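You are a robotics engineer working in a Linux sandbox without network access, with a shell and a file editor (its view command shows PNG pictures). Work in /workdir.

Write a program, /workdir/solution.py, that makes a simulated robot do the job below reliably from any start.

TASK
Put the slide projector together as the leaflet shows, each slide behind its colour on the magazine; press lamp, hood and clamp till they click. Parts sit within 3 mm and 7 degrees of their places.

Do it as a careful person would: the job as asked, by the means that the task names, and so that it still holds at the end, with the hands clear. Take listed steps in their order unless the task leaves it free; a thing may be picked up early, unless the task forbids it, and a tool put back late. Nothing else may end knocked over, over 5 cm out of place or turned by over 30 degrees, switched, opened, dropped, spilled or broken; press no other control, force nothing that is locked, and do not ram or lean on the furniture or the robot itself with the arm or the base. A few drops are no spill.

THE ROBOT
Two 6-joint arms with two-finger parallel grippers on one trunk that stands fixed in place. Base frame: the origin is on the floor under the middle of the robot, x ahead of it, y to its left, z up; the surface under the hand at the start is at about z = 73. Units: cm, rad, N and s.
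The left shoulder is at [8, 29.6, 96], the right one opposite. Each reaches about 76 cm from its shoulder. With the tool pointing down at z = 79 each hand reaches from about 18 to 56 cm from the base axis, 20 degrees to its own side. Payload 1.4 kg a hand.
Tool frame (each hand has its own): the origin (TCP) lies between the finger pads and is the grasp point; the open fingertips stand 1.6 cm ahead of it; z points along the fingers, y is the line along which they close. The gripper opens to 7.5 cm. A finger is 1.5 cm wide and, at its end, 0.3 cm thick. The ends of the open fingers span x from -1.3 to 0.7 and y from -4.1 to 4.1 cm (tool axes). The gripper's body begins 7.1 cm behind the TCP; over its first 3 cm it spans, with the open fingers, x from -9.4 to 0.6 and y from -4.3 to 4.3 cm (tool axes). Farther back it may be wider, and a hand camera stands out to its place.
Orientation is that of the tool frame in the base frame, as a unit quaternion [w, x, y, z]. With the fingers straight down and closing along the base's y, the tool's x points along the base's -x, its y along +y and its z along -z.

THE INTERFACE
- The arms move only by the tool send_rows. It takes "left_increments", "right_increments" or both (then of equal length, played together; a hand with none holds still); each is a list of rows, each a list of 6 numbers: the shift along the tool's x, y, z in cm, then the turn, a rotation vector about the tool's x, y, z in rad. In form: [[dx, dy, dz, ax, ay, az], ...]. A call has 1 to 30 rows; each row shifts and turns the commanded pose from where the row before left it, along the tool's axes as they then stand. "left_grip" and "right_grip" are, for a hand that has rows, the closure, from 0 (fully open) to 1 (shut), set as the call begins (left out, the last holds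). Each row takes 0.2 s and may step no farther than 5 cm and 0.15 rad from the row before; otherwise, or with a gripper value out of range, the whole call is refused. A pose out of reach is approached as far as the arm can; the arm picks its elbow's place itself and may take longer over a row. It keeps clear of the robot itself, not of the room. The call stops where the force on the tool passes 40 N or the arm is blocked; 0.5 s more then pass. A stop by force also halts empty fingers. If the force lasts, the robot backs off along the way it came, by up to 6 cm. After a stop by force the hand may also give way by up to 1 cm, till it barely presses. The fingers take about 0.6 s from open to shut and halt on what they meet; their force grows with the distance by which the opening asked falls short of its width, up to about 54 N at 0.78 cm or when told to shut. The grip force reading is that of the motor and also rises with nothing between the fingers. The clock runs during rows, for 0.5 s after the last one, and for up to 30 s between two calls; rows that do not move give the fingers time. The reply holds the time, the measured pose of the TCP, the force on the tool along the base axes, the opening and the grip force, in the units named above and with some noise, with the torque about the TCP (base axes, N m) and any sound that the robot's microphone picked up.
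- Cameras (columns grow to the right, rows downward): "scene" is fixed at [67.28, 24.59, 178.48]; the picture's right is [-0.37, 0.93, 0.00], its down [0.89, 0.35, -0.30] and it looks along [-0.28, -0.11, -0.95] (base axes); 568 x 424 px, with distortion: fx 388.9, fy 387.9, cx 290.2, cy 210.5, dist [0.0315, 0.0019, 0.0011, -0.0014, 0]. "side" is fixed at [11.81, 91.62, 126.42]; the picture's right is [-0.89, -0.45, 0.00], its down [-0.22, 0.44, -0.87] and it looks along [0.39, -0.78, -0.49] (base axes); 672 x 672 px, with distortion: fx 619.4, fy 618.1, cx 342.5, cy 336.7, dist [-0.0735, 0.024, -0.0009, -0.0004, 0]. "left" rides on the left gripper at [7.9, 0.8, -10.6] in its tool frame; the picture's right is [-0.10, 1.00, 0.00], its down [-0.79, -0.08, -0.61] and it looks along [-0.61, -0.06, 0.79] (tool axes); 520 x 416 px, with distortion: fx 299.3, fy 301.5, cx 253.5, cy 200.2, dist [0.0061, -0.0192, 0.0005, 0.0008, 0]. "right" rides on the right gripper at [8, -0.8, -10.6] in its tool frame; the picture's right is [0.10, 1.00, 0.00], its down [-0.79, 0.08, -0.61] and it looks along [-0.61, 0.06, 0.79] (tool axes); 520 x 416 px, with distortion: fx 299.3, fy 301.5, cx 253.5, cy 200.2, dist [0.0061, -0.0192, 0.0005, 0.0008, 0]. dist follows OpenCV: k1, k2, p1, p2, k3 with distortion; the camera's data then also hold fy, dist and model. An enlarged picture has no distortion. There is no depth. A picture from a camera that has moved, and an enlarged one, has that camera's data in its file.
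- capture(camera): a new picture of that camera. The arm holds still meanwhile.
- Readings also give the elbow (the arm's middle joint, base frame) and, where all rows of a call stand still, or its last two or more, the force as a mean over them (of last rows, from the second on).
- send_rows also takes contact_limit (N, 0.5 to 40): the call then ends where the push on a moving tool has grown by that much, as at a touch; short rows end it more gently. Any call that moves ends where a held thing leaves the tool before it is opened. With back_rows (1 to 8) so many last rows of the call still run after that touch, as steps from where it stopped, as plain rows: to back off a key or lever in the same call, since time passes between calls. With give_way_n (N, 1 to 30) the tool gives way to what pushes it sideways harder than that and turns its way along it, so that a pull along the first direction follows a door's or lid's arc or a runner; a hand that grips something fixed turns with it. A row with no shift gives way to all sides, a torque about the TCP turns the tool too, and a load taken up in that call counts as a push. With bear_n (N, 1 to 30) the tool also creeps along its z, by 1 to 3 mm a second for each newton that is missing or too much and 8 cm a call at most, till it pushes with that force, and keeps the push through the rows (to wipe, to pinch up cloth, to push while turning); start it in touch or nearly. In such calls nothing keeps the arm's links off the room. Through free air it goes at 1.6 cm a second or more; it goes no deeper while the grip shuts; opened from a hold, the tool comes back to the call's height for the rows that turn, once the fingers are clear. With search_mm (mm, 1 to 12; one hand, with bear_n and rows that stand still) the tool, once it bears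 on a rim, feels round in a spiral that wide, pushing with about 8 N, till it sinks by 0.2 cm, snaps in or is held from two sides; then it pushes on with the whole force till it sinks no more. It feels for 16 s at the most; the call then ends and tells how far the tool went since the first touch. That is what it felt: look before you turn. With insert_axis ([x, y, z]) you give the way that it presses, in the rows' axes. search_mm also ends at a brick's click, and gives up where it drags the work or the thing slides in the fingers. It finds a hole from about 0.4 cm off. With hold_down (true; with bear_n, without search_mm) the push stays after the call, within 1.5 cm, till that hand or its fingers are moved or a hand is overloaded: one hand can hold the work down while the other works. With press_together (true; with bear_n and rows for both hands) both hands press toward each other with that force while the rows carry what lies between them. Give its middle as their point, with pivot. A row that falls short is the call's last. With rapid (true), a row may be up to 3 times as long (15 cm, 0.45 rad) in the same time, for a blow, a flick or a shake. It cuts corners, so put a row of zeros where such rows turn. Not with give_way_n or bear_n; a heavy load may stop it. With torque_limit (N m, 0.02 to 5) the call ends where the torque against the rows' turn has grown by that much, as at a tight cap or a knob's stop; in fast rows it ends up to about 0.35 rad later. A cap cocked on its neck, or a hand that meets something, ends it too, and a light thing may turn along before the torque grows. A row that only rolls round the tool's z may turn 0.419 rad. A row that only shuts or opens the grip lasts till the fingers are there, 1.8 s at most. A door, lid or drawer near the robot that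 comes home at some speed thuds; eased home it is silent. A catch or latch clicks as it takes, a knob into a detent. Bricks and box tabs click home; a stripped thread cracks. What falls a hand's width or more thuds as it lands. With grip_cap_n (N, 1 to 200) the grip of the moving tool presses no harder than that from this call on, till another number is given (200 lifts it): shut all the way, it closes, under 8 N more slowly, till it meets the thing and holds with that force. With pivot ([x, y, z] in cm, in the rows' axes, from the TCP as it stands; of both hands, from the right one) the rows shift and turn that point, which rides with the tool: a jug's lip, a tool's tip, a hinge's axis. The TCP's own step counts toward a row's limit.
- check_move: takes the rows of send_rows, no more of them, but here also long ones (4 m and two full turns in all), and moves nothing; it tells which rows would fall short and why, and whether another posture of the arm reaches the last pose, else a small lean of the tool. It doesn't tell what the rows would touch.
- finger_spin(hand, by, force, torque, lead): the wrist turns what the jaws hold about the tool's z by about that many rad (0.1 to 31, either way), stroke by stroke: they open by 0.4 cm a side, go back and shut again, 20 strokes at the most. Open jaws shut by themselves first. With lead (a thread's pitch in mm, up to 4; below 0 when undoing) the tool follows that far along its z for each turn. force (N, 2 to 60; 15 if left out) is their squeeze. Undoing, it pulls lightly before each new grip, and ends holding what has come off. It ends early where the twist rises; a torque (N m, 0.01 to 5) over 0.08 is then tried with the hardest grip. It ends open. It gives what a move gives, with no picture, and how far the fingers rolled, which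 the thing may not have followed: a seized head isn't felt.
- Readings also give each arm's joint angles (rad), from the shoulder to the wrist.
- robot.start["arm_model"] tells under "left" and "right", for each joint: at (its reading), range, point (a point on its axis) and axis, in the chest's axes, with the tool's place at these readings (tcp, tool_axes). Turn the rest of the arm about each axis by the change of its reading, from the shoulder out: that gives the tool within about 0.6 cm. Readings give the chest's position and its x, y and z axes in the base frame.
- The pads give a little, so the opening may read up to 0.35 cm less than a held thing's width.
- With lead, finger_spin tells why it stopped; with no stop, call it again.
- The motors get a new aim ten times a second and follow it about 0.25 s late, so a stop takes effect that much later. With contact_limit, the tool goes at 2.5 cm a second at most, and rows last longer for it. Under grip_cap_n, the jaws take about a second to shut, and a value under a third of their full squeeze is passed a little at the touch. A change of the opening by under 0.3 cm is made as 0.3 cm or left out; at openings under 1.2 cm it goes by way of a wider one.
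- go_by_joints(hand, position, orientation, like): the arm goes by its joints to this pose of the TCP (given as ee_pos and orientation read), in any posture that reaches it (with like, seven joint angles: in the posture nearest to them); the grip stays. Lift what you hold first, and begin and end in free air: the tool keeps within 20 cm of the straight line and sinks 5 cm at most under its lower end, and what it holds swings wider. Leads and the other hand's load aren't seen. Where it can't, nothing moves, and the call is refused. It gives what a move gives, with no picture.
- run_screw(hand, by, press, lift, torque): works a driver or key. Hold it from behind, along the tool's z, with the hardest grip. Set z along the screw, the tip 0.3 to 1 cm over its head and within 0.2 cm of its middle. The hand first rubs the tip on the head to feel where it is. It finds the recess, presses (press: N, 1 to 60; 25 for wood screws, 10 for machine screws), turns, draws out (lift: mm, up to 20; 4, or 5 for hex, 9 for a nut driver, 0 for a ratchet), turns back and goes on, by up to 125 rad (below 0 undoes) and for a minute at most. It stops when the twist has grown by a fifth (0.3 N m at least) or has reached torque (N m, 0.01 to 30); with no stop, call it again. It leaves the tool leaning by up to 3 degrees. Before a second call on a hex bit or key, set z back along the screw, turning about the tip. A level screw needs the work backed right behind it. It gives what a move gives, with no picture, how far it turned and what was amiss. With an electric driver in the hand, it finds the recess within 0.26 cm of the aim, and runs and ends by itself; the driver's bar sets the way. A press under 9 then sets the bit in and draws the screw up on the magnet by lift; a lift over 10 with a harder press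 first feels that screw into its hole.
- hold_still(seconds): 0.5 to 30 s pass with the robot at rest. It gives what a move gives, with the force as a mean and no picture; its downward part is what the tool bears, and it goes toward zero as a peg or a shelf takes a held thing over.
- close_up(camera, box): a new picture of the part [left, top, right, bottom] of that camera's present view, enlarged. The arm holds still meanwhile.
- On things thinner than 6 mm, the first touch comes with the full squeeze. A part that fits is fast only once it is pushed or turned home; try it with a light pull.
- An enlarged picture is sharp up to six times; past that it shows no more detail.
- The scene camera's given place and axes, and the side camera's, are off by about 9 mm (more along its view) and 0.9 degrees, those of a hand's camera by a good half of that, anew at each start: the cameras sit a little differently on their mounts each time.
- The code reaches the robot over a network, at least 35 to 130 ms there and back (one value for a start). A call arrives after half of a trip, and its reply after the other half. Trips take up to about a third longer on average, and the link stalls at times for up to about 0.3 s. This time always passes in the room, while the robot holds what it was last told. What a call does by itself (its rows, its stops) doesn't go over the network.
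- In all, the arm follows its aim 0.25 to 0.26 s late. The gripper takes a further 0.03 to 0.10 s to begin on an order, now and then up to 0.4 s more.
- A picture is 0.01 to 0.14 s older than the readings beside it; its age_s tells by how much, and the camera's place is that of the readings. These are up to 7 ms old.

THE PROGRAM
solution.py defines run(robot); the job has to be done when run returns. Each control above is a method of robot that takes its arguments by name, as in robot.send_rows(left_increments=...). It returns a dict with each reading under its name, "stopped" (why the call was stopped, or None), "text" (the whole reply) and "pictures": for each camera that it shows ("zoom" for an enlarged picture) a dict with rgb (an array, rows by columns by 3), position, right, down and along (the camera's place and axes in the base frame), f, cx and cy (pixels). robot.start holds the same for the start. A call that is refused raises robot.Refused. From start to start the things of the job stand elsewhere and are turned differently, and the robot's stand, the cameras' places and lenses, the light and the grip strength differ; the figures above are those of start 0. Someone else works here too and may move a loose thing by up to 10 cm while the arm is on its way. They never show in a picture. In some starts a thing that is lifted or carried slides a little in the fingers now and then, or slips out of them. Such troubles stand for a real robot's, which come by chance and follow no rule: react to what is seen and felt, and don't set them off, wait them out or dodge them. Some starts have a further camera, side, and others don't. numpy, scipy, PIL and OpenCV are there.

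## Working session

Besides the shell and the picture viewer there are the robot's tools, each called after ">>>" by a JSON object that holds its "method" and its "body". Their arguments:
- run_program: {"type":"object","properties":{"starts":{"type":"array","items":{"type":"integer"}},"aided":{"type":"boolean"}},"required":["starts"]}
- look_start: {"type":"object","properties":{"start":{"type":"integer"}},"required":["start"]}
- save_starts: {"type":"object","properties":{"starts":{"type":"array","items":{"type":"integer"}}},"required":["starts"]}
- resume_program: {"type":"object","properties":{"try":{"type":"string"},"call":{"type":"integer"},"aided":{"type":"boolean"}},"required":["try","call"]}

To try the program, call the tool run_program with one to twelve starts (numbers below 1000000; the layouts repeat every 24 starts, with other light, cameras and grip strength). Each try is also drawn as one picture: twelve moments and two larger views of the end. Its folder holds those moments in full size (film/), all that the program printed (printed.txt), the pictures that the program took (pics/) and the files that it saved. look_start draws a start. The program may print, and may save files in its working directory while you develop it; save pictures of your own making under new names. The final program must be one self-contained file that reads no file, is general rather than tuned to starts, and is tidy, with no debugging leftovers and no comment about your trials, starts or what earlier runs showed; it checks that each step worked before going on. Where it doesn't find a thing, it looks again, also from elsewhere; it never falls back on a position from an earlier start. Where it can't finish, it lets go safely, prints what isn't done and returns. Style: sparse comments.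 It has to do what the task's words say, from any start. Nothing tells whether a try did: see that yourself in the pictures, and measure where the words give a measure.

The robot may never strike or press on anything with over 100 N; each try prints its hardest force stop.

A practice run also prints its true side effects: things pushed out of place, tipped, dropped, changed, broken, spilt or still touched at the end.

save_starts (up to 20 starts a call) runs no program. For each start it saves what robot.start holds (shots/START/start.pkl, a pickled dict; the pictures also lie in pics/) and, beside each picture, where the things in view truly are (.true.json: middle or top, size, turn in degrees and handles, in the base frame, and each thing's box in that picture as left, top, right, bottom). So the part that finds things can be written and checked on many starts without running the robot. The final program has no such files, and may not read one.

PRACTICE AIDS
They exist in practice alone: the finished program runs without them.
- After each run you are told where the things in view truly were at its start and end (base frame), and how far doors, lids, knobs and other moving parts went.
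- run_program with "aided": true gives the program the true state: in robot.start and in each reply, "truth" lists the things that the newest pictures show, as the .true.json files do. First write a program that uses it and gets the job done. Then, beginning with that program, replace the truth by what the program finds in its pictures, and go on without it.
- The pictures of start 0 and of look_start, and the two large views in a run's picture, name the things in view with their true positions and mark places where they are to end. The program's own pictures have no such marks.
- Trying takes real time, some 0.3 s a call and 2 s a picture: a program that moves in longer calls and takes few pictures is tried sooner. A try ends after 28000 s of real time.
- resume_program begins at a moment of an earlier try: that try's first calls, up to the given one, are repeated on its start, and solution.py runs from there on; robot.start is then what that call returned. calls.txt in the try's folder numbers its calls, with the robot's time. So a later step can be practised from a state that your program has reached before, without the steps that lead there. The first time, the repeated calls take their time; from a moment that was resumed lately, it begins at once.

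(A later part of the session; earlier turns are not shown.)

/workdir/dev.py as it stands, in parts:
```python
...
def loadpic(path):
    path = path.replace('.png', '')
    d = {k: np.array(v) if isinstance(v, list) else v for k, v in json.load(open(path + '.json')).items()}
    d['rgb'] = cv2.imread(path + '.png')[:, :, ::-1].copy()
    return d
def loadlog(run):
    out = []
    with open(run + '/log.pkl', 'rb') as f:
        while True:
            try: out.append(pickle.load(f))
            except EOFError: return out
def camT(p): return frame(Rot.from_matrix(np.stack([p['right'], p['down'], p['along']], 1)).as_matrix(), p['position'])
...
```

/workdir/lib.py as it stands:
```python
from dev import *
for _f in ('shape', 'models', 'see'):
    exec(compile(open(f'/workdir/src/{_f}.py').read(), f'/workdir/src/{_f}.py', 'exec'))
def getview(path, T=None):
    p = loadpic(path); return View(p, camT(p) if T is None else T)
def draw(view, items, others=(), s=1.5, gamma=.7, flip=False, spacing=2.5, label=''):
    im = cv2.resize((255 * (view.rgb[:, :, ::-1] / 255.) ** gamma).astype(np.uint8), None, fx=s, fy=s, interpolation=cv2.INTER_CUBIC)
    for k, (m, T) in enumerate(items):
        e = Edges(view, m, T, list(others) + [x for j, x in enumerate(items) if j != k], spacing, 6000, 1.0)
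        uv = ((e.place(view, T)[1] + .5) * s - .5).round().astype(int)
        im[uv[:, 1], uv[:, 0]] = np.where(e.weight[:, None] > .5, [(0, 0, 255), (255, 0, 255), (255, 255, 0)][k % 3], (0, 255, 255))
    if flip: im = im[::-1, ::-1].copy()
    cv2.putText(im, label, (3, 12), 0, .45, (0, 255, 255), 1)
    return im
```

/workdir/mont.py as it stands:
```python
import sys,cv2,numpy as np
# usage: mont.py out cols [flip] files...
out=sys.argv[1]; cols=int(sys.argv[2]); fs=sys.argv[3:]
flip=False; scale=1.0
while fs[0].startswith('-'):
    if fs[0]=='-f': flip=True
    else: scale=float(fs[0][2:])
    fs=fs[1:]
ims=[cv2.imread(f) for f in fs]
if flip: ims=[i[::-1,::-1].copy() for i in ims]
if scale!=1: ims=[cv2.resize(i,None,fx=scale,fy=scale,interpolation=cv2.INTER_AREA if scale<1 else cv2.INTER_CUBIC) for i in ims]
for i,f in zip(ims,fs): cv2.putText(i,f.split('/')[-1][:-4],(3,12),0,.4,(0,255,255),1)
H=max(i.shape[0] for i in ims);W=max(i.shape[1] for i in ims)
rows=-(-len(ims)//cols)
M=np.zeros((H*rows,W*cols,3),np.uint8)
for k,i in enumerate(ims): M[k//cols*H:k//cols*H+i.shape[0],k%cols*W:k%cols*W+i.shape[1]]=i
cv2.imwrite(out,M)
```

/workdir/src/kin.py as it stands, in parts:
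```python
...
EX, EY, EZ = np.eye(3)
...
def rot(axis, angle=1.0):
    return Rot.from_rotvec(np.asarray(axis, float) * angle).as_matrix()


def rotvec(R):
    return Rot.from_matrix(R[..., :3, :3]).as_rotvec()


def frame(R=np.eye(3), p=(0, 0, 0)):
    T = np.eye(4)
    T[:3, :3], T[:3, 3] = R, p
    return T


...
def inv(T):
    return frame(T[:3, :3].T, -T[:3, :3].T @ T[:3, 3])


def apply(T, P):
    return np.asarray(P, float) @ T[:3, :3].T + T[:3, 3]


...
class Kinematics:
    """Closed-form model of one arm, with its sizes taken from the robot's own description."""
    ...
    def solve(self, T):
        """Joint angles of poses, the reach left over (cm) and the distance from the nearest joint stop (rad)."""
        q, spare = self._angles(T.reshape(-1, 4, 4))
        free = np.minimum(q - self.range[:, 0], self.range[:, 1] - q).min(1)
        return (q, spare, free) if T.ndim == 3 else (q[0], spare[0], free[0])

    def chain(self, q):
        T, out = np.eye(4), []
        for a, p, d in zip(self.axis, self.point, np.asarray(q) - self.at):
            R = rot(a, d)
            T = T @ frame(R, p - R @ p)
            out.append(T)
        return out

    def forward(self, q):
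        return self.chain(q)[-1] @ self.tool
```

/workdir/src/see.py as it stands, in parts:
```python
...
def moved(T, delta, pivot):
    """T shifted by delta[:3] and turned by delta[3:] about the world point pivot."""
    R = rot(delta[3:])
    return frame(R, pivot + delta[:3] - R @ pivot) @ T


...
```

View /workdir/v/a.png

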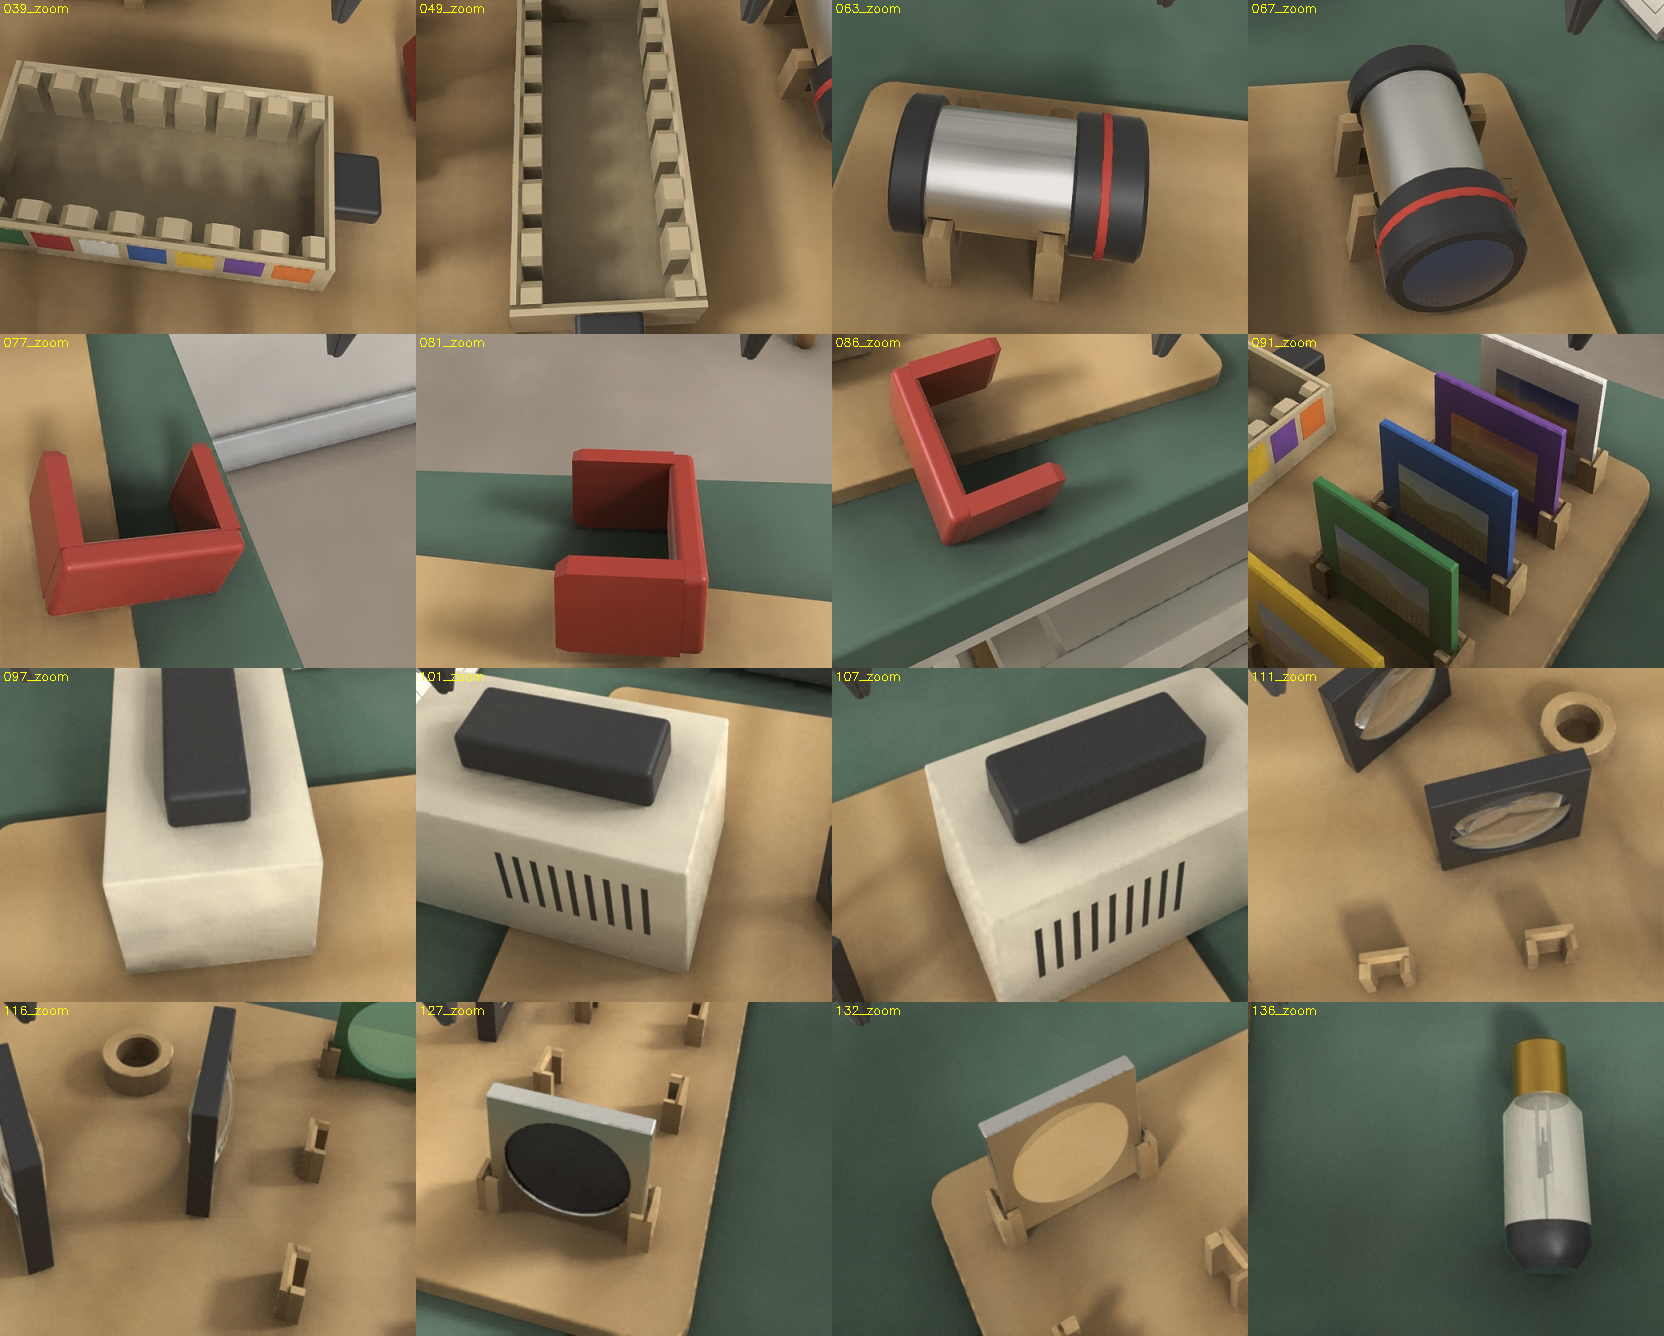

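```bash
cd /workdir && cat m_proj.py; python - <<'E'
import pickle
from dev import *
d=pickle.load(open('proj1.pkl','rb')); print(type(d), [type(x) for x in d])
log=loadlog('runs/007_start15')
for i,(n,a,r) in enumerate(log[:16]): print(i,n,{k:(v if k in('camera','box') else '..') for k,v in a.items()}, list(r['pictures']))
print(log[11][2])
E
```

```text
from ba import *
p=dict(P_PROJ,deck=3.0,post=2.6,gate_hi=5.2,gate_lo=1.6,cr_side=2.2,socket_h=1.5)
T0=frame(rot(EZ,np.radians(-90)),[44.5,6,73])
names=['011','016','021','025','030','034','039','044','048','054','059','065','069','074','079','084','090','095']
views=[getview(f'runs/007_start15/pics/{n}_zoom') for n in names]
oth=lambda T:[(TABLE,T)]
M=projector_model(p)
poses=[]
for v in views:
    r=fit(v,M,T0,spread(.4,1.5),oth(T0)); poses.append(r.pose); print(round(r.support,2),end=' ')
free=[k for k in p if k not in ('axis',)]
for rep in range(2):
    p,poses=bundle(projector_model,p,views,poses,[oth]*len(views),free,iters=6,widths=(5,4,3,2.5,2,1.5),verbose=False)
    M=projector_model(p)
    rs=[fit(v,M,T,spread(.3,1.),oth(T)) for v,T in zip(views,poses)]
    poses=[r.pose for r in rs]; print([round(r.support,2) for r in rs])
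pickle.dump((p,poses),open('proj1.pkl','wb'))
cv2.imwrite('v/a.png',tile([draw(views[i],[(M,poses[i])],oth(poses[i]),s=1.3,flip=True,spacing=3) for i in (0,2,3,4,5,7)],3))
<class 'tuple'> [<class 'dict'>, <class 'list'>]
0 start {} ['scene', 'right', 'left', 'side']
1 send_rows {'left_increments': '..'} []
2 send_rows {'right_increments': '..'} []
3 capture {'camera': 'scene'} ['scene']
4 close_up {'camera': 'scene', 'box': [312, 171, 407, 241]} ['zoom']
5 close_up {'camera': 'scene', 'box': [281, 204, 376, 274]} ['zoom']
6 close_up {'camera': 'scene', 'box': [276, 170, 371, 240]} ['zoom']
7 send_rows {'left_increments': '..'} []
8 send_rows {'left_increments': '..'} []
9 capture {'camera': 'left'} ['left']
10 close_up {'camera': 'left', 'box': [151, 6, 371, 182]} ['zoom']
11 send_rows {'left_increments': '..'} []
12 send_rows {'left_increments': '..'} []
13 capture {'camera': 'left'} ['left']
14 close_up {'camera': 'left', 'box': [152, 12, 372, 188]} ['zoom']
15 send_rows {'left_increments': '..'} []
{'stopped': None, 'text': "clock: 15.6\nleft_ee_pos: [47.75, 10.08, 88.9]\nleft_orientation: [-0.001, 0.704, 0.71, 0.002]\nleft_wrist_force: [-2.9, 1.1, -0.7]\nleft_moment: [-0.01, -0.01, 0.0]\nleft_opening: 7.5\nleft_grasp_force: 0.0\nleft_joint angles: [0.529, 0.932, 0.0, 0.834, 1.377, 1.578, -1.033]\nleft_elbow: [26.01, 18.3, 111.78]\nright_ee_pos: [21.88, -50.21, 99.89]\nright_orientation: [-0.002, 0.422, 0.907, 0.001]\nright_wrist_force: [-0.7, -0.5, 0.5]\nright_moment: [-0.01, -0.03, 0.01]\nright_opening: 7.5\nright_grasp_force: 0.0\nright_joint angles: [-0.899, 0.115, 0.0, 1.63, 1.401, 1.571, -0.03]\nright_elbow: [9.08, -33.91, 122.2]\nleft joints allow a turn about the tool's z of: [0.873, -0.873]\nchest position: [-0.0, 0.01, 96.0]\nchest axes: [[1.0, 0.0, 0.0], [0.0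, 1.0, 0.0], [0.0, 0.0, 1.0]]", 'clock': 15.6, 'left_ee_pos': [47.75, 10.08, 88.9], 'left_orientation': [-0.001, 0.704, 0.71, 0.002], 'left_wrist_force': [-2.9, 1.1, -0.7], 'left_moment': [-0.01, -0.01, 0.0], 'left_opening': 7.5, 'left_grasp_force': 0.0, 'left_joint angles': [0.529, 0.932, 0.0, 0.834, 1.377, 1.578, -1.033], 'left_elbow': [26.01, 18.3, 111.78], 'right_ee_pos': [21.88, -50.21, 99.89], 'right_orientation': [-0.002, 0.422, 0.907, 0.001], 'right_wrist_force': [-0.7, -0.5, 0.5], 'right_moment': [-0.01, -0.03, 0.01], 'right_opening': 7.5, 'right_grasp_force': 0.0, 'right_joint angles': [-0.899, 0.115, 0.0, 1.63, 1.401, 1.571, -0.03], 'right_elbow': [9.08, -33.91, 122.2], "left joints allow a turn about the tool's z of": [0.873, -0.873], 'chest position': [-0.0, 0.01, 96.0], 'chest axes': [[1.0, 0.0, 0.0], [0.0, 1.0, 0.0], [0.0, 0.0, 1.0]], 'truth': [{'name': 'slide projector', 'centre': [44.5, 6.0, 77.8], 'size': [27.0, 17.6, 9.6], 'yaw': -90.0, 'tilt': 0, 'foot_top_z': [73.0, 82.6]}, {'name': 'lamp mirror', 'centre': [34.0, 40.2, 76.3], 'size': [0.6, 5.0, 5.0], 'yaw': -88.0, 'tilt': 0, 'foot_top_z': [73.8, 78.8]}, {'name': 'condenser', 'centre': [47.5, 34.8, 76.3], 'size': [1.5, 5.0, 5.0], 'yaw': -9.0, 'tilt': 0, 'foot_top_z': [73.8, 78.8]}, {'name': 'heat filter', 'centre': [34.6, 25.2, 76.3], 'size': [0.4, 5.0, 5.0], 'yaw': -88.0, 'tilt': 0, 'foot_top_z': [73.8, 78.8]}, {'name': 'condenser', 'centre': [42.4, 39.4, 76.3], 'size': [1.5, 5.0, 5.0], 'yaw': -147.0, 'tilt': 0, 'foot_top_z': [73.8, 78.8]}, {'name': 'projection lens', 'centre': [53.5, -11.8, 75.7], 'size': [7.7, 4.4, 4.4], 'yaw': -37.0, 'tilt': 35, 'foot_top_z': [72.1, 79.3]}, {'name': 'slide magazine', 'centre': [44.0, -23.3, 75.1], 'size': [12.8, 5.7, 2.6], 'yaw': -90.0, 'tilt': 0, 'foot_top_z': [73.8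, 76.4]}, {'name': 'green slide', 'centre': [34.0, -23.0, 76.3], 'size': [0.3, 5.0, 5.0], 'yaw': -90.0, 'tilt': 0, 'foot_top_z': [73.8, 78.8]}, {'name': 'red slide', 'centre': [34.0, -14.0, 76.3], 'size': [0.3, 5.0, 5.0], 'yaw': -90.0, 'tilt': 0, 'foot_top_z': [73.8, 78.8]}, {'name': 'white slide', 'centre': [34.0, -32.0, 76.3], 'size': [0.3, 5.0, 5.0], 'yaw': -90.0, 'tilt': 0, 'foot_top_z': [73.8, 78.8]}, {'name': 'blue slide', 'centre': [34.0, -26.0, 76.3], 'size': [0.3, 5.0, 5.0], 'yaw': -90.0, 'tilt': 0, 'foot_top_z': [73.8, 78.8]}, {'name': 'yellow slide', 'centre': [34.0, -20.0, 76.3], 'size': [0.3, 5.0, 5.0], 'yaw': -90.0, 'tilt': 0, 'foot_top_z': [73.8, 78.8]}, {'name': 'purple slide', 'centre': [34.0, -29.0, 76.3], 'size': [0.3, 5.0, 5.0], 'yaw': -90.0, 'tilt': 0, 'foot_top_z': [73.8, 78.8]}, {'name': 'orange slide', 'centre': [34.0, -17.0, 76.3], 'size': [0.3, 5.0, 5.0], 'yaw': -90.0, 'tilt': 0, 'foot_top_z': [73.8, 78.8]}, {'name': 'projector lamp', 'centre': [40.8, 25.7, 74.9], 'size': [2.2, 2.2, 6.0], 'yaw': 81.0, 'tilt': 90, 'foot_top_z': [73.6, 76.1]}, {'name': 'lamp hood', 'centre': [62.2, 36.2, 77.9], 'size': [13.2, 7.4, 8.6], 'yaw': 41.0, 'tilt': 5, 'foot_top_z': [73.0, 82.8]}], 'pictures': {}}
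```

```bash
cd /workdir && cat > fk1.py <<'E'
from lib import *
from scipy.optimize import least_squares
p,poses=pickle.load(open('proj1.pkl','rb'))
names=['011','016','021','025','030','034','039','044','048','054','059','065','069','074','079','084','090','095']
T0=frame(rot(EZ,np.radians(-90)),[44.5,6,73])
log=loadlog('runs/007_start15')
s=log[0][2]
K={h:Kinematics(s['arm_model'][h],np.array(s['chest position'])) for h in ('left','right')}
def pose(r,h):
    q=r[h+'_orientation']; return frame(Rot.from_quat([q[1],q[2],q[3],q[0]]).as_matrix(),r[h+'_ee_pos'])
z=[(a['camera'],r) for n,a,r in log if n=='close_up' and a['camera']!='scene']
print(len(z))
D={'left':[],'right':[]}
for (h,r),n,P in zip(z,names,poses):
    C=camT(loadpic(f'runs/007_start15/pics/{n}_zoom'))
    q=np.array(r[h+'_joint angles'])[[0,1,3,4,5,6]]
    W=pose(r,h); 
    cam=inv(W)@C
    Ct=T0@inv(P)@C
    Wt=Ct@inv(cam)
    E=inv(W)@Wt
    print(h,n,q,'tool d',E[:3,3],np.degrees(rotvec(E)),'world',Wt[:3,3]-W[:3,3],np.degrees(rotvec(Wt@inv(W))), 'fk',(inv(W)@K[h].forward(q))[:3,3], cam[:3,3])
    D[h].append((q,W,Wt))
for h in D:
    def res(x):
        out=[]
        for q,W,Wt in D[h]:
            M=moved(np.eye(4),np.r_[x[12:14],0,0,0,x[14]],np.array([44.5,6,73]))
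            E=inv(K[h].forward(q+x[:6])@inv(K[h].forward(q))@W@frame(rot(x[9:12]),x[6:9]))@M@Wt
            out+=list(E[:3,3]/.05)+list(np.degrees(rotvec(E))/.15)
        return np.r_[out,x[:6]/.05,x[6:9]/.4,x[9:12]/.01,x[12:14]/.03,x[14]/.005]
    r=least_squares(res,np.zeros(15)); print(h,np.degrees(r.x[:6]),r.x[6:9],np.degrees(r.x[9:12]),r.x[12:])
    print((r.fun[:-15].reshape(-1,6)*[.05,.05,.05,.15,.15,.15]))
E
python fk1.py
```

```text
23Traceback (most recent call last):
  File "/workdir/fk1.py", line 16, in <module>
    q=np.array(r[h+'_joint angles'])[[0,1,3,4,5,6]]
               ~^^^^^^^^^^^^^^^^^^^
KeyError: 'left_joint angles'
```

```bash
cd /workdir && python - <<'E'
from dev import *
log=loadlog('runs/007_start15')
for n,a,r in log[9:11]: print(n,{k:v for k,v in r.items() if k not in('truth',)})
E
ls runs/007_start15/pics | grep zoom.png | tr '\n' ' '; cat runs/007_start15/pics/011_zoom.json
```

```text
capture {'stopped': None, 'text': 'taken', 'taken': '', 'pictures': {'left': {'position': array([32.57, 12.2 , 93.84]), 'right': array([0.095, 0.995, 0.043]), 'down': array([ 0.452, -0.082,  0.888]), 'along': array([ 0.887, -0.064, -0.458]), 'f': 299.3, 'cx': 253.5, 'cy': 200.2, 'fy': 301.5, 'dist': array([ 0.006, -0.019,  0.001,  0.001,  0.   ]), 'model': 'radial', 'age_s': 0.047}}}
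close_up {'stopped': None, 'text': '2.36 times; it has an f, cx and cy of its own', '2.36 times; it has an f, cx and cy of its own': '', 'pictures': {'zoom': {'position': array([32.57, 12.2 , 93.84]), 'right': array([0.095, 0.995, 0.043]), 'down': array([ 0.452, -0.082,  0.888]), 'along': array([ 0.887, -0.064, -0.458]), 'f': 705.4, 'cx': 242.6, 'cy': 457.9, 'age_s': 0.047}}}
005_zoom.png 006_zoom.png 007_zoom.png 011_zoom.png 016_zoom.png 021_zoom.png 025_zoom.png 030_zoom.png 034_zoom.png 039_zoom.png 044_zoom.png 048_zoom.png 054_zoom.png 059_zoom.png 065_zoom.png 069_zoom.png 074_zoom.png 079_zoom.png 084_zoom.png 090_zoom.png 095_zoom.png 100_zoom.png 104_zoom.png 107_zoom.png 110_zoom.png 114_zoom.png {"position": [32.57, 12.2, 93.84], "right": [0.0945, 0.9946, 0.0432], "down": [0.4523, -0.0816, 0.8881], "along": [0.8868, -0.0644, -0.4576], "f": 705.4, "cx": 242.6, "cy": 457.9, "age_s": 0.047}
```

```bash
cd /workdir && python - <<'E'
import re
s=open('fk1.py').read()
s=s.replace("z=[(a['camera'],r) for n,a,r in log if n=='close_up' and a['camera']!='scene']","z=[(a['camera'],log[i-2][2]) for i,(n,a,r) in enumerate(log) if n=='close_up' and a['camera']!='scene' and 'clock' in log[i-2][2]]")
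open('fk1.py','w').write(s)
E
python fk1.py
```

```text
23
left 011 [0.489 0.436 1.723 0.588 1.77  0.443] tool d [ 0.232 -0.003 -0.156] [-0.363 -1.512 -1.043] world [-0.276 -0.001  0.043] [-0.123 -1.511  1.1  ] fk [-0.023  0.003  0.003] [  7.814   0.783 -10.589]
left 016 [ 0.529  0.93   0.834  1.377  1.578 -1.031] tool d [0.14  0.092 0.11 ] [-1.703 -0.197 -1.169] world [ 0.092  0.141 -0.109] [-0.186 -1.711  1.159] fk [ 0.016  0.019 -0.04 ] [  7.794   0.786 -10.614]
left 021 [ 0.295  0.656  1.388  0.967  1.157 -1.251] tool d [ 0.1   -0.011  0.008] [-1.565  0.284 -0.426] world [-0.01   0.087 -0.049] [ 0.277 -1.243  1.044] fk [ 0.005 -0.029  0.017] [  7.788   0.798 -10.61 ]
left 025 [ 0.37   0.367  1.881  0.412  1.365 -0.363] tool d [ 0.2    0.068 -0.175] [-1.564 -0.97  -0.668] world [-0.135  0.233  0.052] [ 0.041 -1.405  1.363] fk [0.05  0.04  0.023] [  7.807   0.789 -10.606]
left 030 [ 0.641  0.639  1.412  0.649  1.506 -0.126] tool d [ 0.204 -0.051  0.013] [-1.532 -0.938 -0.705] world [-0.163  0.089 -0.099] [ 0.108 -1.422  1.3  ] fk [ 0.035 -0.021  0.019] [  7.796   0.816 -10.597]
left 034 [0.717 0.895 0.944 1.035 1.801 0.688] tool d [ 0.269 -0.05   0.154] [-0.781 -1.614 -1.125] world [-0.2   -0.049 -0.238] [ 0.35  -1.619  1.318] fk [-0.062  0.013 -0.059] [  7.783   0.796 -10.616]
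left 039 [ 0.576  0.93   0.878  1.145  1.283 -0.97 ] tool d [ 0.016 -0.047  0.196] [-1.685  0.222 -0.542] world [-0.047 -0.051 -0.19 ] [ 0.218 -1.404  1.078] fk [ 0.051 -0.038  0.019] [  7.804   0.754 -10.605]
left 044 [0.571 0.782 1.07  1.29  1.567 0.567] tool d [ 0.053 -0.223  0.187] [-0.882 -0.841 -1.016] world [-0.054 -0.223 -0.186] [ 0.881 -0.841  1.018] fk [0.019 0.03  0.007] [  7.805   0.816 -10.638]
left 048 [0.51  0.602 1.353 1.189 1.571 1.733] tool d [0.42  0.174 0.131] [ 1.336 -1.209 -0.819] world [-0.308 -0.335 -0.13 ] [ 0.683 -1.668  0.817] fk [0.015 0.045 0.039] [  7.789   0.811 -10.564]
left 054 [ 0.644  0.454  1.576  0.941  1.581 -1.44 ] tool d [ 0.05   0.042 -0.067] [-1.583  0.648 -1.048] world [0.051 0.029 0.073] [-0.371 -1.593  1.162] fk [-0.02   0.007 -0.004] [  7.81    0.788 -10.586]
left 059 [0.443 0.297 1.85  0.648 1.511 1.491] tool d [ 0.308  0.119 -0.089] [ 0.738 -1.07  -0.682] world [-0.279 -0.19   0.051] [ 0.297 -1.003  1.029] fk [-0.024  0.01   0.013] [  7.813   0.801 -10.593]
right 065 [ 0.764  0.775  1.23   0.62   1.566 -0.017] tool d [ 0.137 -1.342  1.188] [ 1.786  2.592 -3.763] world [ 1.28  -0.625 -1.096] [-4.253 -0.56   2.38 ] fk [-0.006 -0.035  0.015] [  8.045  -0.758 -10.553]
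right 069 [ 0.574  0.592  1.518  0.606  1.487 -0.192] tool d [ 0.051 -1.059  1.046] [ 1.253  2.643 -3.478] world [ 1.028 -0.477 -0.967] [-3.712  0.049  2.622] fk [0.002 0.012 0.024] [  8.034  -0.764 -10.546]
right 074 [0.648 0.731 1.218 0.895 1.772 0.614] tool d [-0.38  -1.354  1.09 ] [ 2.723  0.133 -4.198] world [ 0.745 -1.338 -0.907] [-4.016  0.068  2.987] fk [0.011 0.016 0.014] [  8.045  -0.746 -10.545]
right 079 [ 0.511  0.824  1.063  1.08   1.274 -1.03 ] tool d [-0.068 -0.726  1.014] [-1.564  2.628 -2.959] world [ 0.729  0.401 -0.932] [-2.627  0.495  3.311] fk [-0.047 -0.006 -0.01 ] [  8.027  -0.758 -10.557]
right 084 [0.719 0.965 0.731 1.442 1.564 1.93 ] tool d [ 1.453 -0.25   1.297] [ 0.446 -4.342 -3.463] world [-0.745  1.282 -1.288] [-4.222 -1.136  3.455] fk [ 0.044 -0.009  0.023] [  8.046  -0.722 -10.558]
right 090 [ 0.846  0.843  0.951  1.196  1.613 -1.241] tool d [ 0.25  -0.653  1.063] [-2.22  2.42 -3.59] world [ 0.824  0.19  -0.951] [-3.644  0.454  3.192] fk [ 0.069 -0.018  0.039] [  8.034  -0.751 -10.544]
right 095 [0.7   0.522 1.531 0.735 1.599 1.737] tool d [ 1.138 -0.231 -0.103] [ 1.277 -3.546 -4.255] world [-0.798  0.848  0.052] [-4.738 -1.43   2.795] fk [ 0.028 -0.023  0.002] [  8.055  -0.727 -10.555]
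left [ 0.491 -0.546  1.176 -1.601  0.931  0.954] [ 0.199  0.133 -0.055] [-0.371 -0.187 -0.079] [ 0.09  -0.051 -0.006]
[[-0.072  0.014 -0.095  0.362 -0.063  0.045]
 [ 0.133 -0.046  0.121 -0.012 -0.296 -0.288]
 [-0.088 -0.021 -0.079 -0.114 -0.128  0.072]
 [-0.084  0.139 -0.137 -0.066 -0.216  0.033]
 [ 0.058  0.025  0.022 -0.192  0.098  0.135]
 [ 0.106  0.129  0.183 -0.355 -0.114 -0.001]
 [-0.011 -0.173  0.13  -0.068  0.176  0.07 ]
 [-0.115 -0.125  0.042 -0.266  0.664 -0.129]
 [ 0.102  0.131 -0.007  0.593 -0.269  0.063]
 [-0.024 -0.026 -0.037 -0.12   0.074 -0.158]
 [-0.002 -0.045 -0.146  0.213  0.06   0.153]]
right [ 0.823  4.003 -6.41   4.581  2.31  -4.298] [ 0.532 -0.563  0.398] [-0.733 -0.496  0.091] [-0.061 -0.08   0.024]
[[-0.013 -0.477  0.029  0.053  0.742 -0.04 ]
 [ 0.142 -0.098  0.13  -0.     0.46   0.054]
 [-0.622 -0.83   0.394  0.175  0.072 -0.043]
 [-0.589  0.232  0.153 -0.29   0.059  0.087]
 [ 0.824  0.746  0.138 -0.102 -1.005  0.242]
 [-0.059  0.531  0.418 -0.046 -0.037  0.159]
 [ 0.324 -0.114 -1.255  0.16  -0.324 -0.452]]
```

```bash
cd /workdir && cat > fk2.py <<'E'
exec(open('fk1.py').read().split("for h in D:")[0].replace("    print(h,n","    if 0: print(h,n"))
def adj(T):
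    R,p=T[:3,:3],T[:3,3]; A=np.zeros((6,6)); A[:3,:3]=R; A[3:,3:]=R; A[:3,3:]=np.array([[0,-p[2],p[1]],[p[2],0,-p[0]],[-p[1],p[0],0]])@R; return A
def feats(K,q,W):
    ch=[np.eye(4)]+K.chain(q); F={}
    def tw(a,p): return np.r_[np.cross(a,W[:3,3]-p),a]
    for j in range(6):
        T=ch[j]; a=T[:3,:3]@K.axis[j]; p=apply(T,K.point[j]) if j else K.base
        F[f'q{j}']=tw(a,p)[:,None]
        F[f'rot{j}']=np.stack([tw(T[:3,i],p) for i in range(3)],1)
        F[f'pos{j}']=np.stack([np.r_[T[:3,i],0,0,0] for i in range(3)],1)
        m=[(apply(ch[k+1],K.point[min(k+1,5)]),w) for k,w in zip(range(6),(0,.7,.7,.4,.4,.7)) if k>=j]
        tau=sum(np.cross(c-p,[0,0,-w*.098]) for c,w in m)
        F[f'sag{j}']=(tw(a,p)*(tau@a))[:,None]
        F[f'gain{j}']=(tw(a,p)*(q[j]-[0,.6,1.3,.9,1.57,0][j]))[:,None]
    c=apply(W,[7.9,0,-10.6])
    F['eyerot']=np.stack([tw(W[:3,i],c) for i in range(3)],1); F['eyepos']=np.stack([np.r_[W[:3,i],0,0,0] for i in range(3)],1)
    F['obj']=np.stack([np.r_[EX,0,0,0],np.r_[EY,0,0,0],tw(EZ,np.array([44.5,6,73]))],1)
    return F
def test(pri):
    for h in D:
        Fs=[feats(K[h],q,W) for q,W,Wt in D[h]]
        y=np.array([np.r_[Wt[:3,3]-W[:3,3],rotvec(Wt@inv(W))] for q,W,Wt in D[h]])
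        ks=[k for k in Fs[0] if pri.get(k,pri.get(k.rstrip('012345'),0))]
        A=np.array([np.hstack([F[k]*(pri.get(k,pri.get(k.rstrip('012345'))) if k!='obj' else np.array([.03,.03,.005])) for k in ks]) for F in Fs])
        sg=np.array([.08]*3+[np.radians(.2)]*3)
        A=A/sg[:,None]; yy=y/sg; loo=[]
        for i in range(len(y)):
            a=np.delete(A,i,0).reshape(-1,A.shape[2]); x=np.linalg.solve(a.T@a+np.eye(a.shape[1]),a.T@np.delete(yy,i,0).ravel()); loo.append((yy[i]-A[i]@x)*sg)
        loo=np.array(loo); a=A.reshape(-1,A.shape[2]); C=a@a.T+np.eye(len(a)); ll=-.5*yy.ravel()@np.linalg.solve(C,yy.ravel())-.5*np.linalg.slogdet(C)[1]
        x=np.linalg.solve(a.T@a+np.eye(a.shape[1]),a.T@yy.ravel())
        print('  ',h,'loo',np.sqrt((loo[:,:3]**2).mean(0)),np.degrees(np.sqrt((loo[:,3:]**2).mean(0))),'ll %.1f'%ll)
        if pri.get('show'):
            i=0
            for k in ks:
                n=Fs[0][k].shape[1]; print('     ',k,x[i:i+n]*pri.get(k,pri.get(k.rstrip('012345')))*(1 if 'pos' in k else 57.3)); i+=n
b=dict(eyerot=.008,eyepos=.3,obj=1)
for e in [dict(q=.04),dict(q=.04,rot0=.04,pos0=.5,show=1),dict(q=.04,rot0=.04,pos0=.5,sag=.005),dict(q=.04,rot=.02,pos=.2),dict(q=.04,rot=.02,pos=.2,sag=.005),dict(q=.04,rot=.02,pos=.2,gain=.01),dict(q=.03,rot0=.04,pos0=.5,rot=.004,pos=.1,sag=.004,gain=.005,show=1)]:
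    print(e); test({**b,**e})
E
python fk2.py
```

```text
23
{'q': 0.04}
   left loo [0.126 0.104 0.145] [0.262 0.376 0.154] ll -84.6
   right loo [0.7   0.848 0.566] [0.481 0.432 0.209] ll -495.0
{'q': 0.04, 'rot0': 0.04, 'pos0': 0.5, 'show': 1}
   left loo [0.107 0.102 0.033] [0.233 0.34  0.135] ll -68.9
      q0 [0.036]
      rot0 [ 0.14  -1.133 -0.036]
      pos0 [-0.49   0.013  0.311]
      q1 [1.024]
      q2 [0.708]
      q3 [-1.898]
      q4 [0.277]
      q5 [0.976]
      eyerot [-0.329 -0.132 -0.078]
      eyepos [0.211 0.072 0.049]
      obj [-3.366  0.089 12.786]
   right loo [0.752 0.791 0.686] [0.571 0.514 0.238] ll -409.1
      q0 [0.058]
      rot0 [-0.701 -1.332  0.058]
      pos0 [-0.314  0.342  3.638]
      q1 [5.012]
      q2 [-1.254]
      q3 [-0.702]
      q4 [1.14]
      q5 [-3.598]
      eyerot [-0.684 -0.499  0.238]
      eyepos [ 0.683 -0.691  1.568]
      obj [ -2.158   2.352 -27.86 ]
{'q': 0.04, 'rot0': 0.04, 'pos0': 0.5, 'sag': 0.005}
   left loo [0.101 0.102 0.025] [0.221 0.361 0.13 ] ll -69.9
   right loo [0.846 0.769 0.772] [0.434 0.798 0.237] ll -365.9
{'q': 0.04, 'rot': 0.02, 'pos': 0.2}
   left loo [0.116 0.109 0.034] [0.261 0.343 0.156] ll -78.8
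   right loo [0.726 0.828 0.681] [0.58  0.707 0.491] ll -322.2
{'q': 0.04, 'rot': 0.02, 'pos': 0.2, 'sag': 0.005}
   left loo [0.111 0.113 0.027] [0.242 0.382 0.158] ll -80.0
   right loo [0.765 0.842 0.747] [0.509 0.846 0.494] ll -290.8
{'q': 0.04, 'rot': 0.02, 'pos': 0.2, 'gain': 0.01}
   left loo [0.111 0.117 0.026] [0.257 0.4   0.152] ll -82.2
   right loo [0.819 0.808 0.706] [0.499 0.668 0.695] ll -288.8
{'q': 0.03, 'rot0': 0.04, 'pos0': 0.5, 'rot': 0.004, 'pos': 0.1, 'sag': 0.004, 'gain': 0.005, 'show': 1}
   left loo [0.105 0.108 0.025] [0.234 0.375 0.137] ll -73.1
      q0 [0.052]
      rot0 [ 0.01  -1.091 -0.093]
      pos0 [-0.35  -0.04  -0.059]
      sag0 [0.]
      gain0 [-0.049]
      q1 [-0.137]
      rot1 [-0.001 -0.002 -0.001]
      pos1 [-0.001  0.002 -0.002]
      sag1 [0.062]
      gain1 [0.042]
      q2 [0.44]
      rot2 [ 0.021 -0.003 -0.011]
      pos2 [-0.002  0.002  0.008]
      sag2 [0.059]
      gain2 [0.002]
      q3 [-1.483]
      rot3 [-0.068  0.007  0.079]
      pos3 [ 0.001  0.001 -0.015]
      sag3 [0.02]
      gain3 [-0.031]
      q4 [0.397]
      rot4 [ 0.002 -0.012 -0.019]
      pos4 [ 0.008 -0.003  0.031]
      sag4 [0.008]
      gain4 [-0.049]
      q5 [0.913]
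      rot5 [0.053 0.081 0.016]
      pos5 [ 0.006 -0.006 -0.006]
      sag5 [0.]
      gain5 [-0.063]
      eyerot [-0.346 -0.145 -0.098]
      eyepos [0.217 0.06  0.053]
      obj [-2.409 -0.276 11.118]
   right loo [0.873 0.785 0.769] [0.33  0.72  0.401] ll -330.8
      q0 [0.159]
      rot0 [-0.042 -1.05   0.282]
      pos0 [0.14  0.17  1.793]
      sag0 [0.]
      gain0 [0.192]
      q1 [-3.244]
      rot1 [-0.337 -0.228 -0.012]
      pos1 [0.014 0.097 0.072]
      sag1 [0.536]
      gain1 [0.298]
      q2 [-0.586]
      rot2 [ 0.021 -0.001 -0.524]
      pos2 [-0.026  0.078  0.243]
      sag2 [-0.077]
      gain2 [0.425]
      q3 [1.396]
      rot3 [ 0.029  0.042 -0.619]
      pos3 [-0.025  0.078  0.015]
      sag3 [0.296]
      gain3 [-0.714]
      q4 [0.935]
      rot4 [-0.07   0.104  0.173]
      pos4 [0.054 0.116 0.088]
      sag4 [-0.112]
      gain4 [0.481]
      q5 [-3.627]
      rot5 [-0.092  0.109  0.065]
      pos5 [ 0.065  0.096 -0.203]
      sag5 [0.]
      gain5 [-0.133]
      eyerot [-0.666 -0.612  0.112]
      eyepos [ 0.744 -0.689  1.824]
      obj [ 0.96   1.171 -0.874]
```

```bash
cd /workdir && python - <<'E'
from dev import *
import re
cur=None;L={}
for line in open('layout.txt'):
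    if line.startswith('---'): cur=int(line.split()[1]); L[cur]=[]; continue
    m=re.match(r'\s+(.*?) (\[.*?\]) (\[.*?\]) (\S+) (\S+)',line)
    L[cur].append((m[1],eval(m[2]),float(m[4]),int(m[5])))
for s in range(24):
    o=[]
    for n,c,y,t in L[s]:
        if n in('slide projector','condenser','projection lens','slide magazine','projector lamp','lamp hood','green slide','lamp mirror'):
            d=min(np.hypot(c[0]-6,c[1]-30),np.hypot(c[0]-6,c[1]+30))
            o.append(f"{n.split()[-1][:4]}({c[0]:.0f},{c[1]:.0f}|{y:.0f}{'/%d'%t if t>2 else ''})"+(f'D{d:.0f}' if d>52 and n!='slide projector' else ''))
    print(s,' '.join(o))
E
python mont.py v/a.png 4 -s0.75 $(for i in 1 2 3 4 5 6 7 8 9 10 11 12 13 14 15 16 17 18 19 20; do echo shots/$i/pics/000_scene.png; done)
```

```text
0 proj(51,14|-94) mirr(39,53|-93) cond(50,52|49) cond(44,52|1) lens(57,-8|-91)D56 maga(47,-13|-91) slid(37,-12|-91) lamp(62,30|106/90)D56 hood(58,48|-93)D55
1 proj(49,12|-98) mirr(38,47|-89) cond(47,40|70) cond(48,55|-66/91) lens(58,-4|-157/76)D58 maga(49,-18|-90) slid(39,-18|-90) lamp(48,30|92/90) hood(59,36|-87)D54
2 proj(46,-2|-92) mirr(33,32|-89) cond(45,26|40) cond(39,23|-172) lens(54,-30|-94) maga(44,-33|-94) slid(34,-32|-94) lamp(30,5|-95/90) hood(58,26|0)
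3 proj(50,11|-90) mirr(37,47|-87) cond(42,48|23) cond(39,39|-171) lens(59,-5|-179/101)D59 maga(49,-18|-88) slid(39,-18|-88) lamp(47,30|3/90) hood(59,42|81)D54
4 proj(54,7|-88) mirr(43,43|-94) cond(47,39|-88) cond(54,42|-27) lens(67,-13|155/15)D63 maga(53,-22|-88) slid(43,-22|-88) lamp(50,25|33/90) hood(65,35|71)D60
5 proj(59,7|-89) mirr(49,42|-90) cond(57,34|-4) cond(49,50|-56/89) lens(68,-18|-91)D63 maga(58,-22|-91)D52 slid(48,-21|-91) lamp(56,27|98/90) hood(76,38|-128/6)D71
6 proj(55,8|162) mirr(43,43|-93) cond(57,36|164) cond(54,49|87/94) lens(64,-18|-90)D60 maga(56,-22|-103) slid(44,-22|-90) lamp(58,25|71/90)D52 hood(67,37|-125)D61
7 proj(56,4|-29) mirr(45,42|-92) cond(56,43|-33) cond(53,36|-115) lens(64,-19|-89)D59 maga(54,-21|89) slid(44,-23|-89) lamp(50,30|33/90) hood(69,37|-28)D64
8 proj(47,-4|-93) mirr(34,34|-89) cond(33,29|153) cond(43,27|-166) lens(63,-22|-88/124)D58 maga(45,-32|-88) slid(35,-32|-88) lamp(36,14|19/97) hood(58,27|156)D52
9 proj(49,17|-90) mirr(40,53|-93) cond(48,55|28) cond(51,45|-157) lens(59,-9|-89)D57 maga(49,-13|-89) slid(39,-13|-89) lamp(52,36|110/90) hood(62,47|40)D59
10 proj(51,13|-88) mirr(39,48|-90) cond(41,50|94) cond(54,54|122/89)D54 lens(62,-10|-170/11)D60 maga(50,-19|-95) slid(40,-18|-95) lamp(52,35|146/90) hood(63,41|19)D58
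11 proj(51,5|174) mirr(39,39|-92) cond(48,32|-74) cond(47,38|-113) lens(58,-23|-91) maga(47,-27|-91) slid(37,-27|-91) lamp(50,22|106/90) hood(64,31|163/6)D59
12 proj(46,7|-85) mirr(34,42|-84) cond(44,43|-39) cond(42,32|-144) lens(58,-8|4/169)D56 maga(42,-24|-97) slid(32,-22|-97) lamp(47,27|115/90) hood(53,37|-84)
13 proj(55,1|24) mirr(44,38|-90) cond(46,40|-93) cond(50,32|-103) lens(64,-10|-7/148)D62 maga(54,-28|-90) slid(44,-28|-90) lamp(58,14|-31/90)D55 hood(66,23|2)D60
14 proj(54,0|-4) mirr(44,40|-90/3) cond(44,37|-102/45) cond(54,39|-60) lens(65,-18|-164)D60 maga(53,-28|-91) slid(43,-27|-91) lamp(46,22|-135/90) hood(61,22|-130)D56
15 proj(44,6|-90) mirr(34,40|-88) cond(48,35|-9) cond(42,39|-147) lens(54,-12|-37/35) maga(44,-23|-90) slid(34,-23|-90) lamp(41,26|81/90) hood(62,36|41/5)D57
16 proj(50,-0|-92) mirr(39,38|-90) cond(50,36|5) cond(44,45|-161/89) lens(59,-25|-93)D54 maga(49,-29|-93) slid(39,-28|-93) lamp(58,15|127/90)D54 hood(66,32|-98/10)D60
17 proj(53,8|-93) mirr(38,48|-88) cond(52,50|55) cond(54,37|118) lens(59,-14|-90)D55 maga(49,-18|-90) slid(39,-18|-90) lamp(36,27|-97/90) hood(65,43|9/6)D60
18 proj(54,16|-92) mirr(45,51|-87) cond(60,41|156)D55 cond(55,59|-128/90)D57 lens(67,-4|114)D67 maga(53,-12|-96) slid(43,-11|-96) lamp(52,35|-16/90) hood(70,46|103)D66
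19 proj(48,4|-95) mirr(34,42|-90) cond(56,45|-140)D53 cond(41,46|88) lens(54,-19|-90) maga(44,-23|-90) slid(34,-23|-90) lamp(52,19|75/90) hood(62,35|172/5)D56
20 proj(54,0|161) mirr(44,38|-90) cond(59,42|93)D55 cond(52,33|-123) lens(64,-24|-90)D58 maga(54,-28|-90) slid(44,-28|-90) lamp(57,16|150/90)D53 hood(64,23|-160)D59
21 proj(51,1|-97) mirr(40,38|-94) cond(46,38|-6) cond(47,28|137) lens(58,-24|-90)D52 maga(48,-28|-90) slid(38,-28|-90) lamp(54,24|124/90) hood(62,28|-103)D56
22 proj(62,2|-97) mirr(49,38|-90) cond(49,44|6/89) cond(61,44|90/93)D57 lens(78,-8|159/13)D75 maga(59,-28|-90)D53 slid(49,-28|-90) lamp(52,26|91/90) hood(74,31|42)D68
23 proj(55,11|-172) mirr(45,46|-93) cond(58,37|-164)D53 cond(54,49|52) lens(64,-13|-92)D61 maga(54,-16|-92) slid(44,-16|-92) lamp(54,33|-93) hood(66,38|93)D61
```

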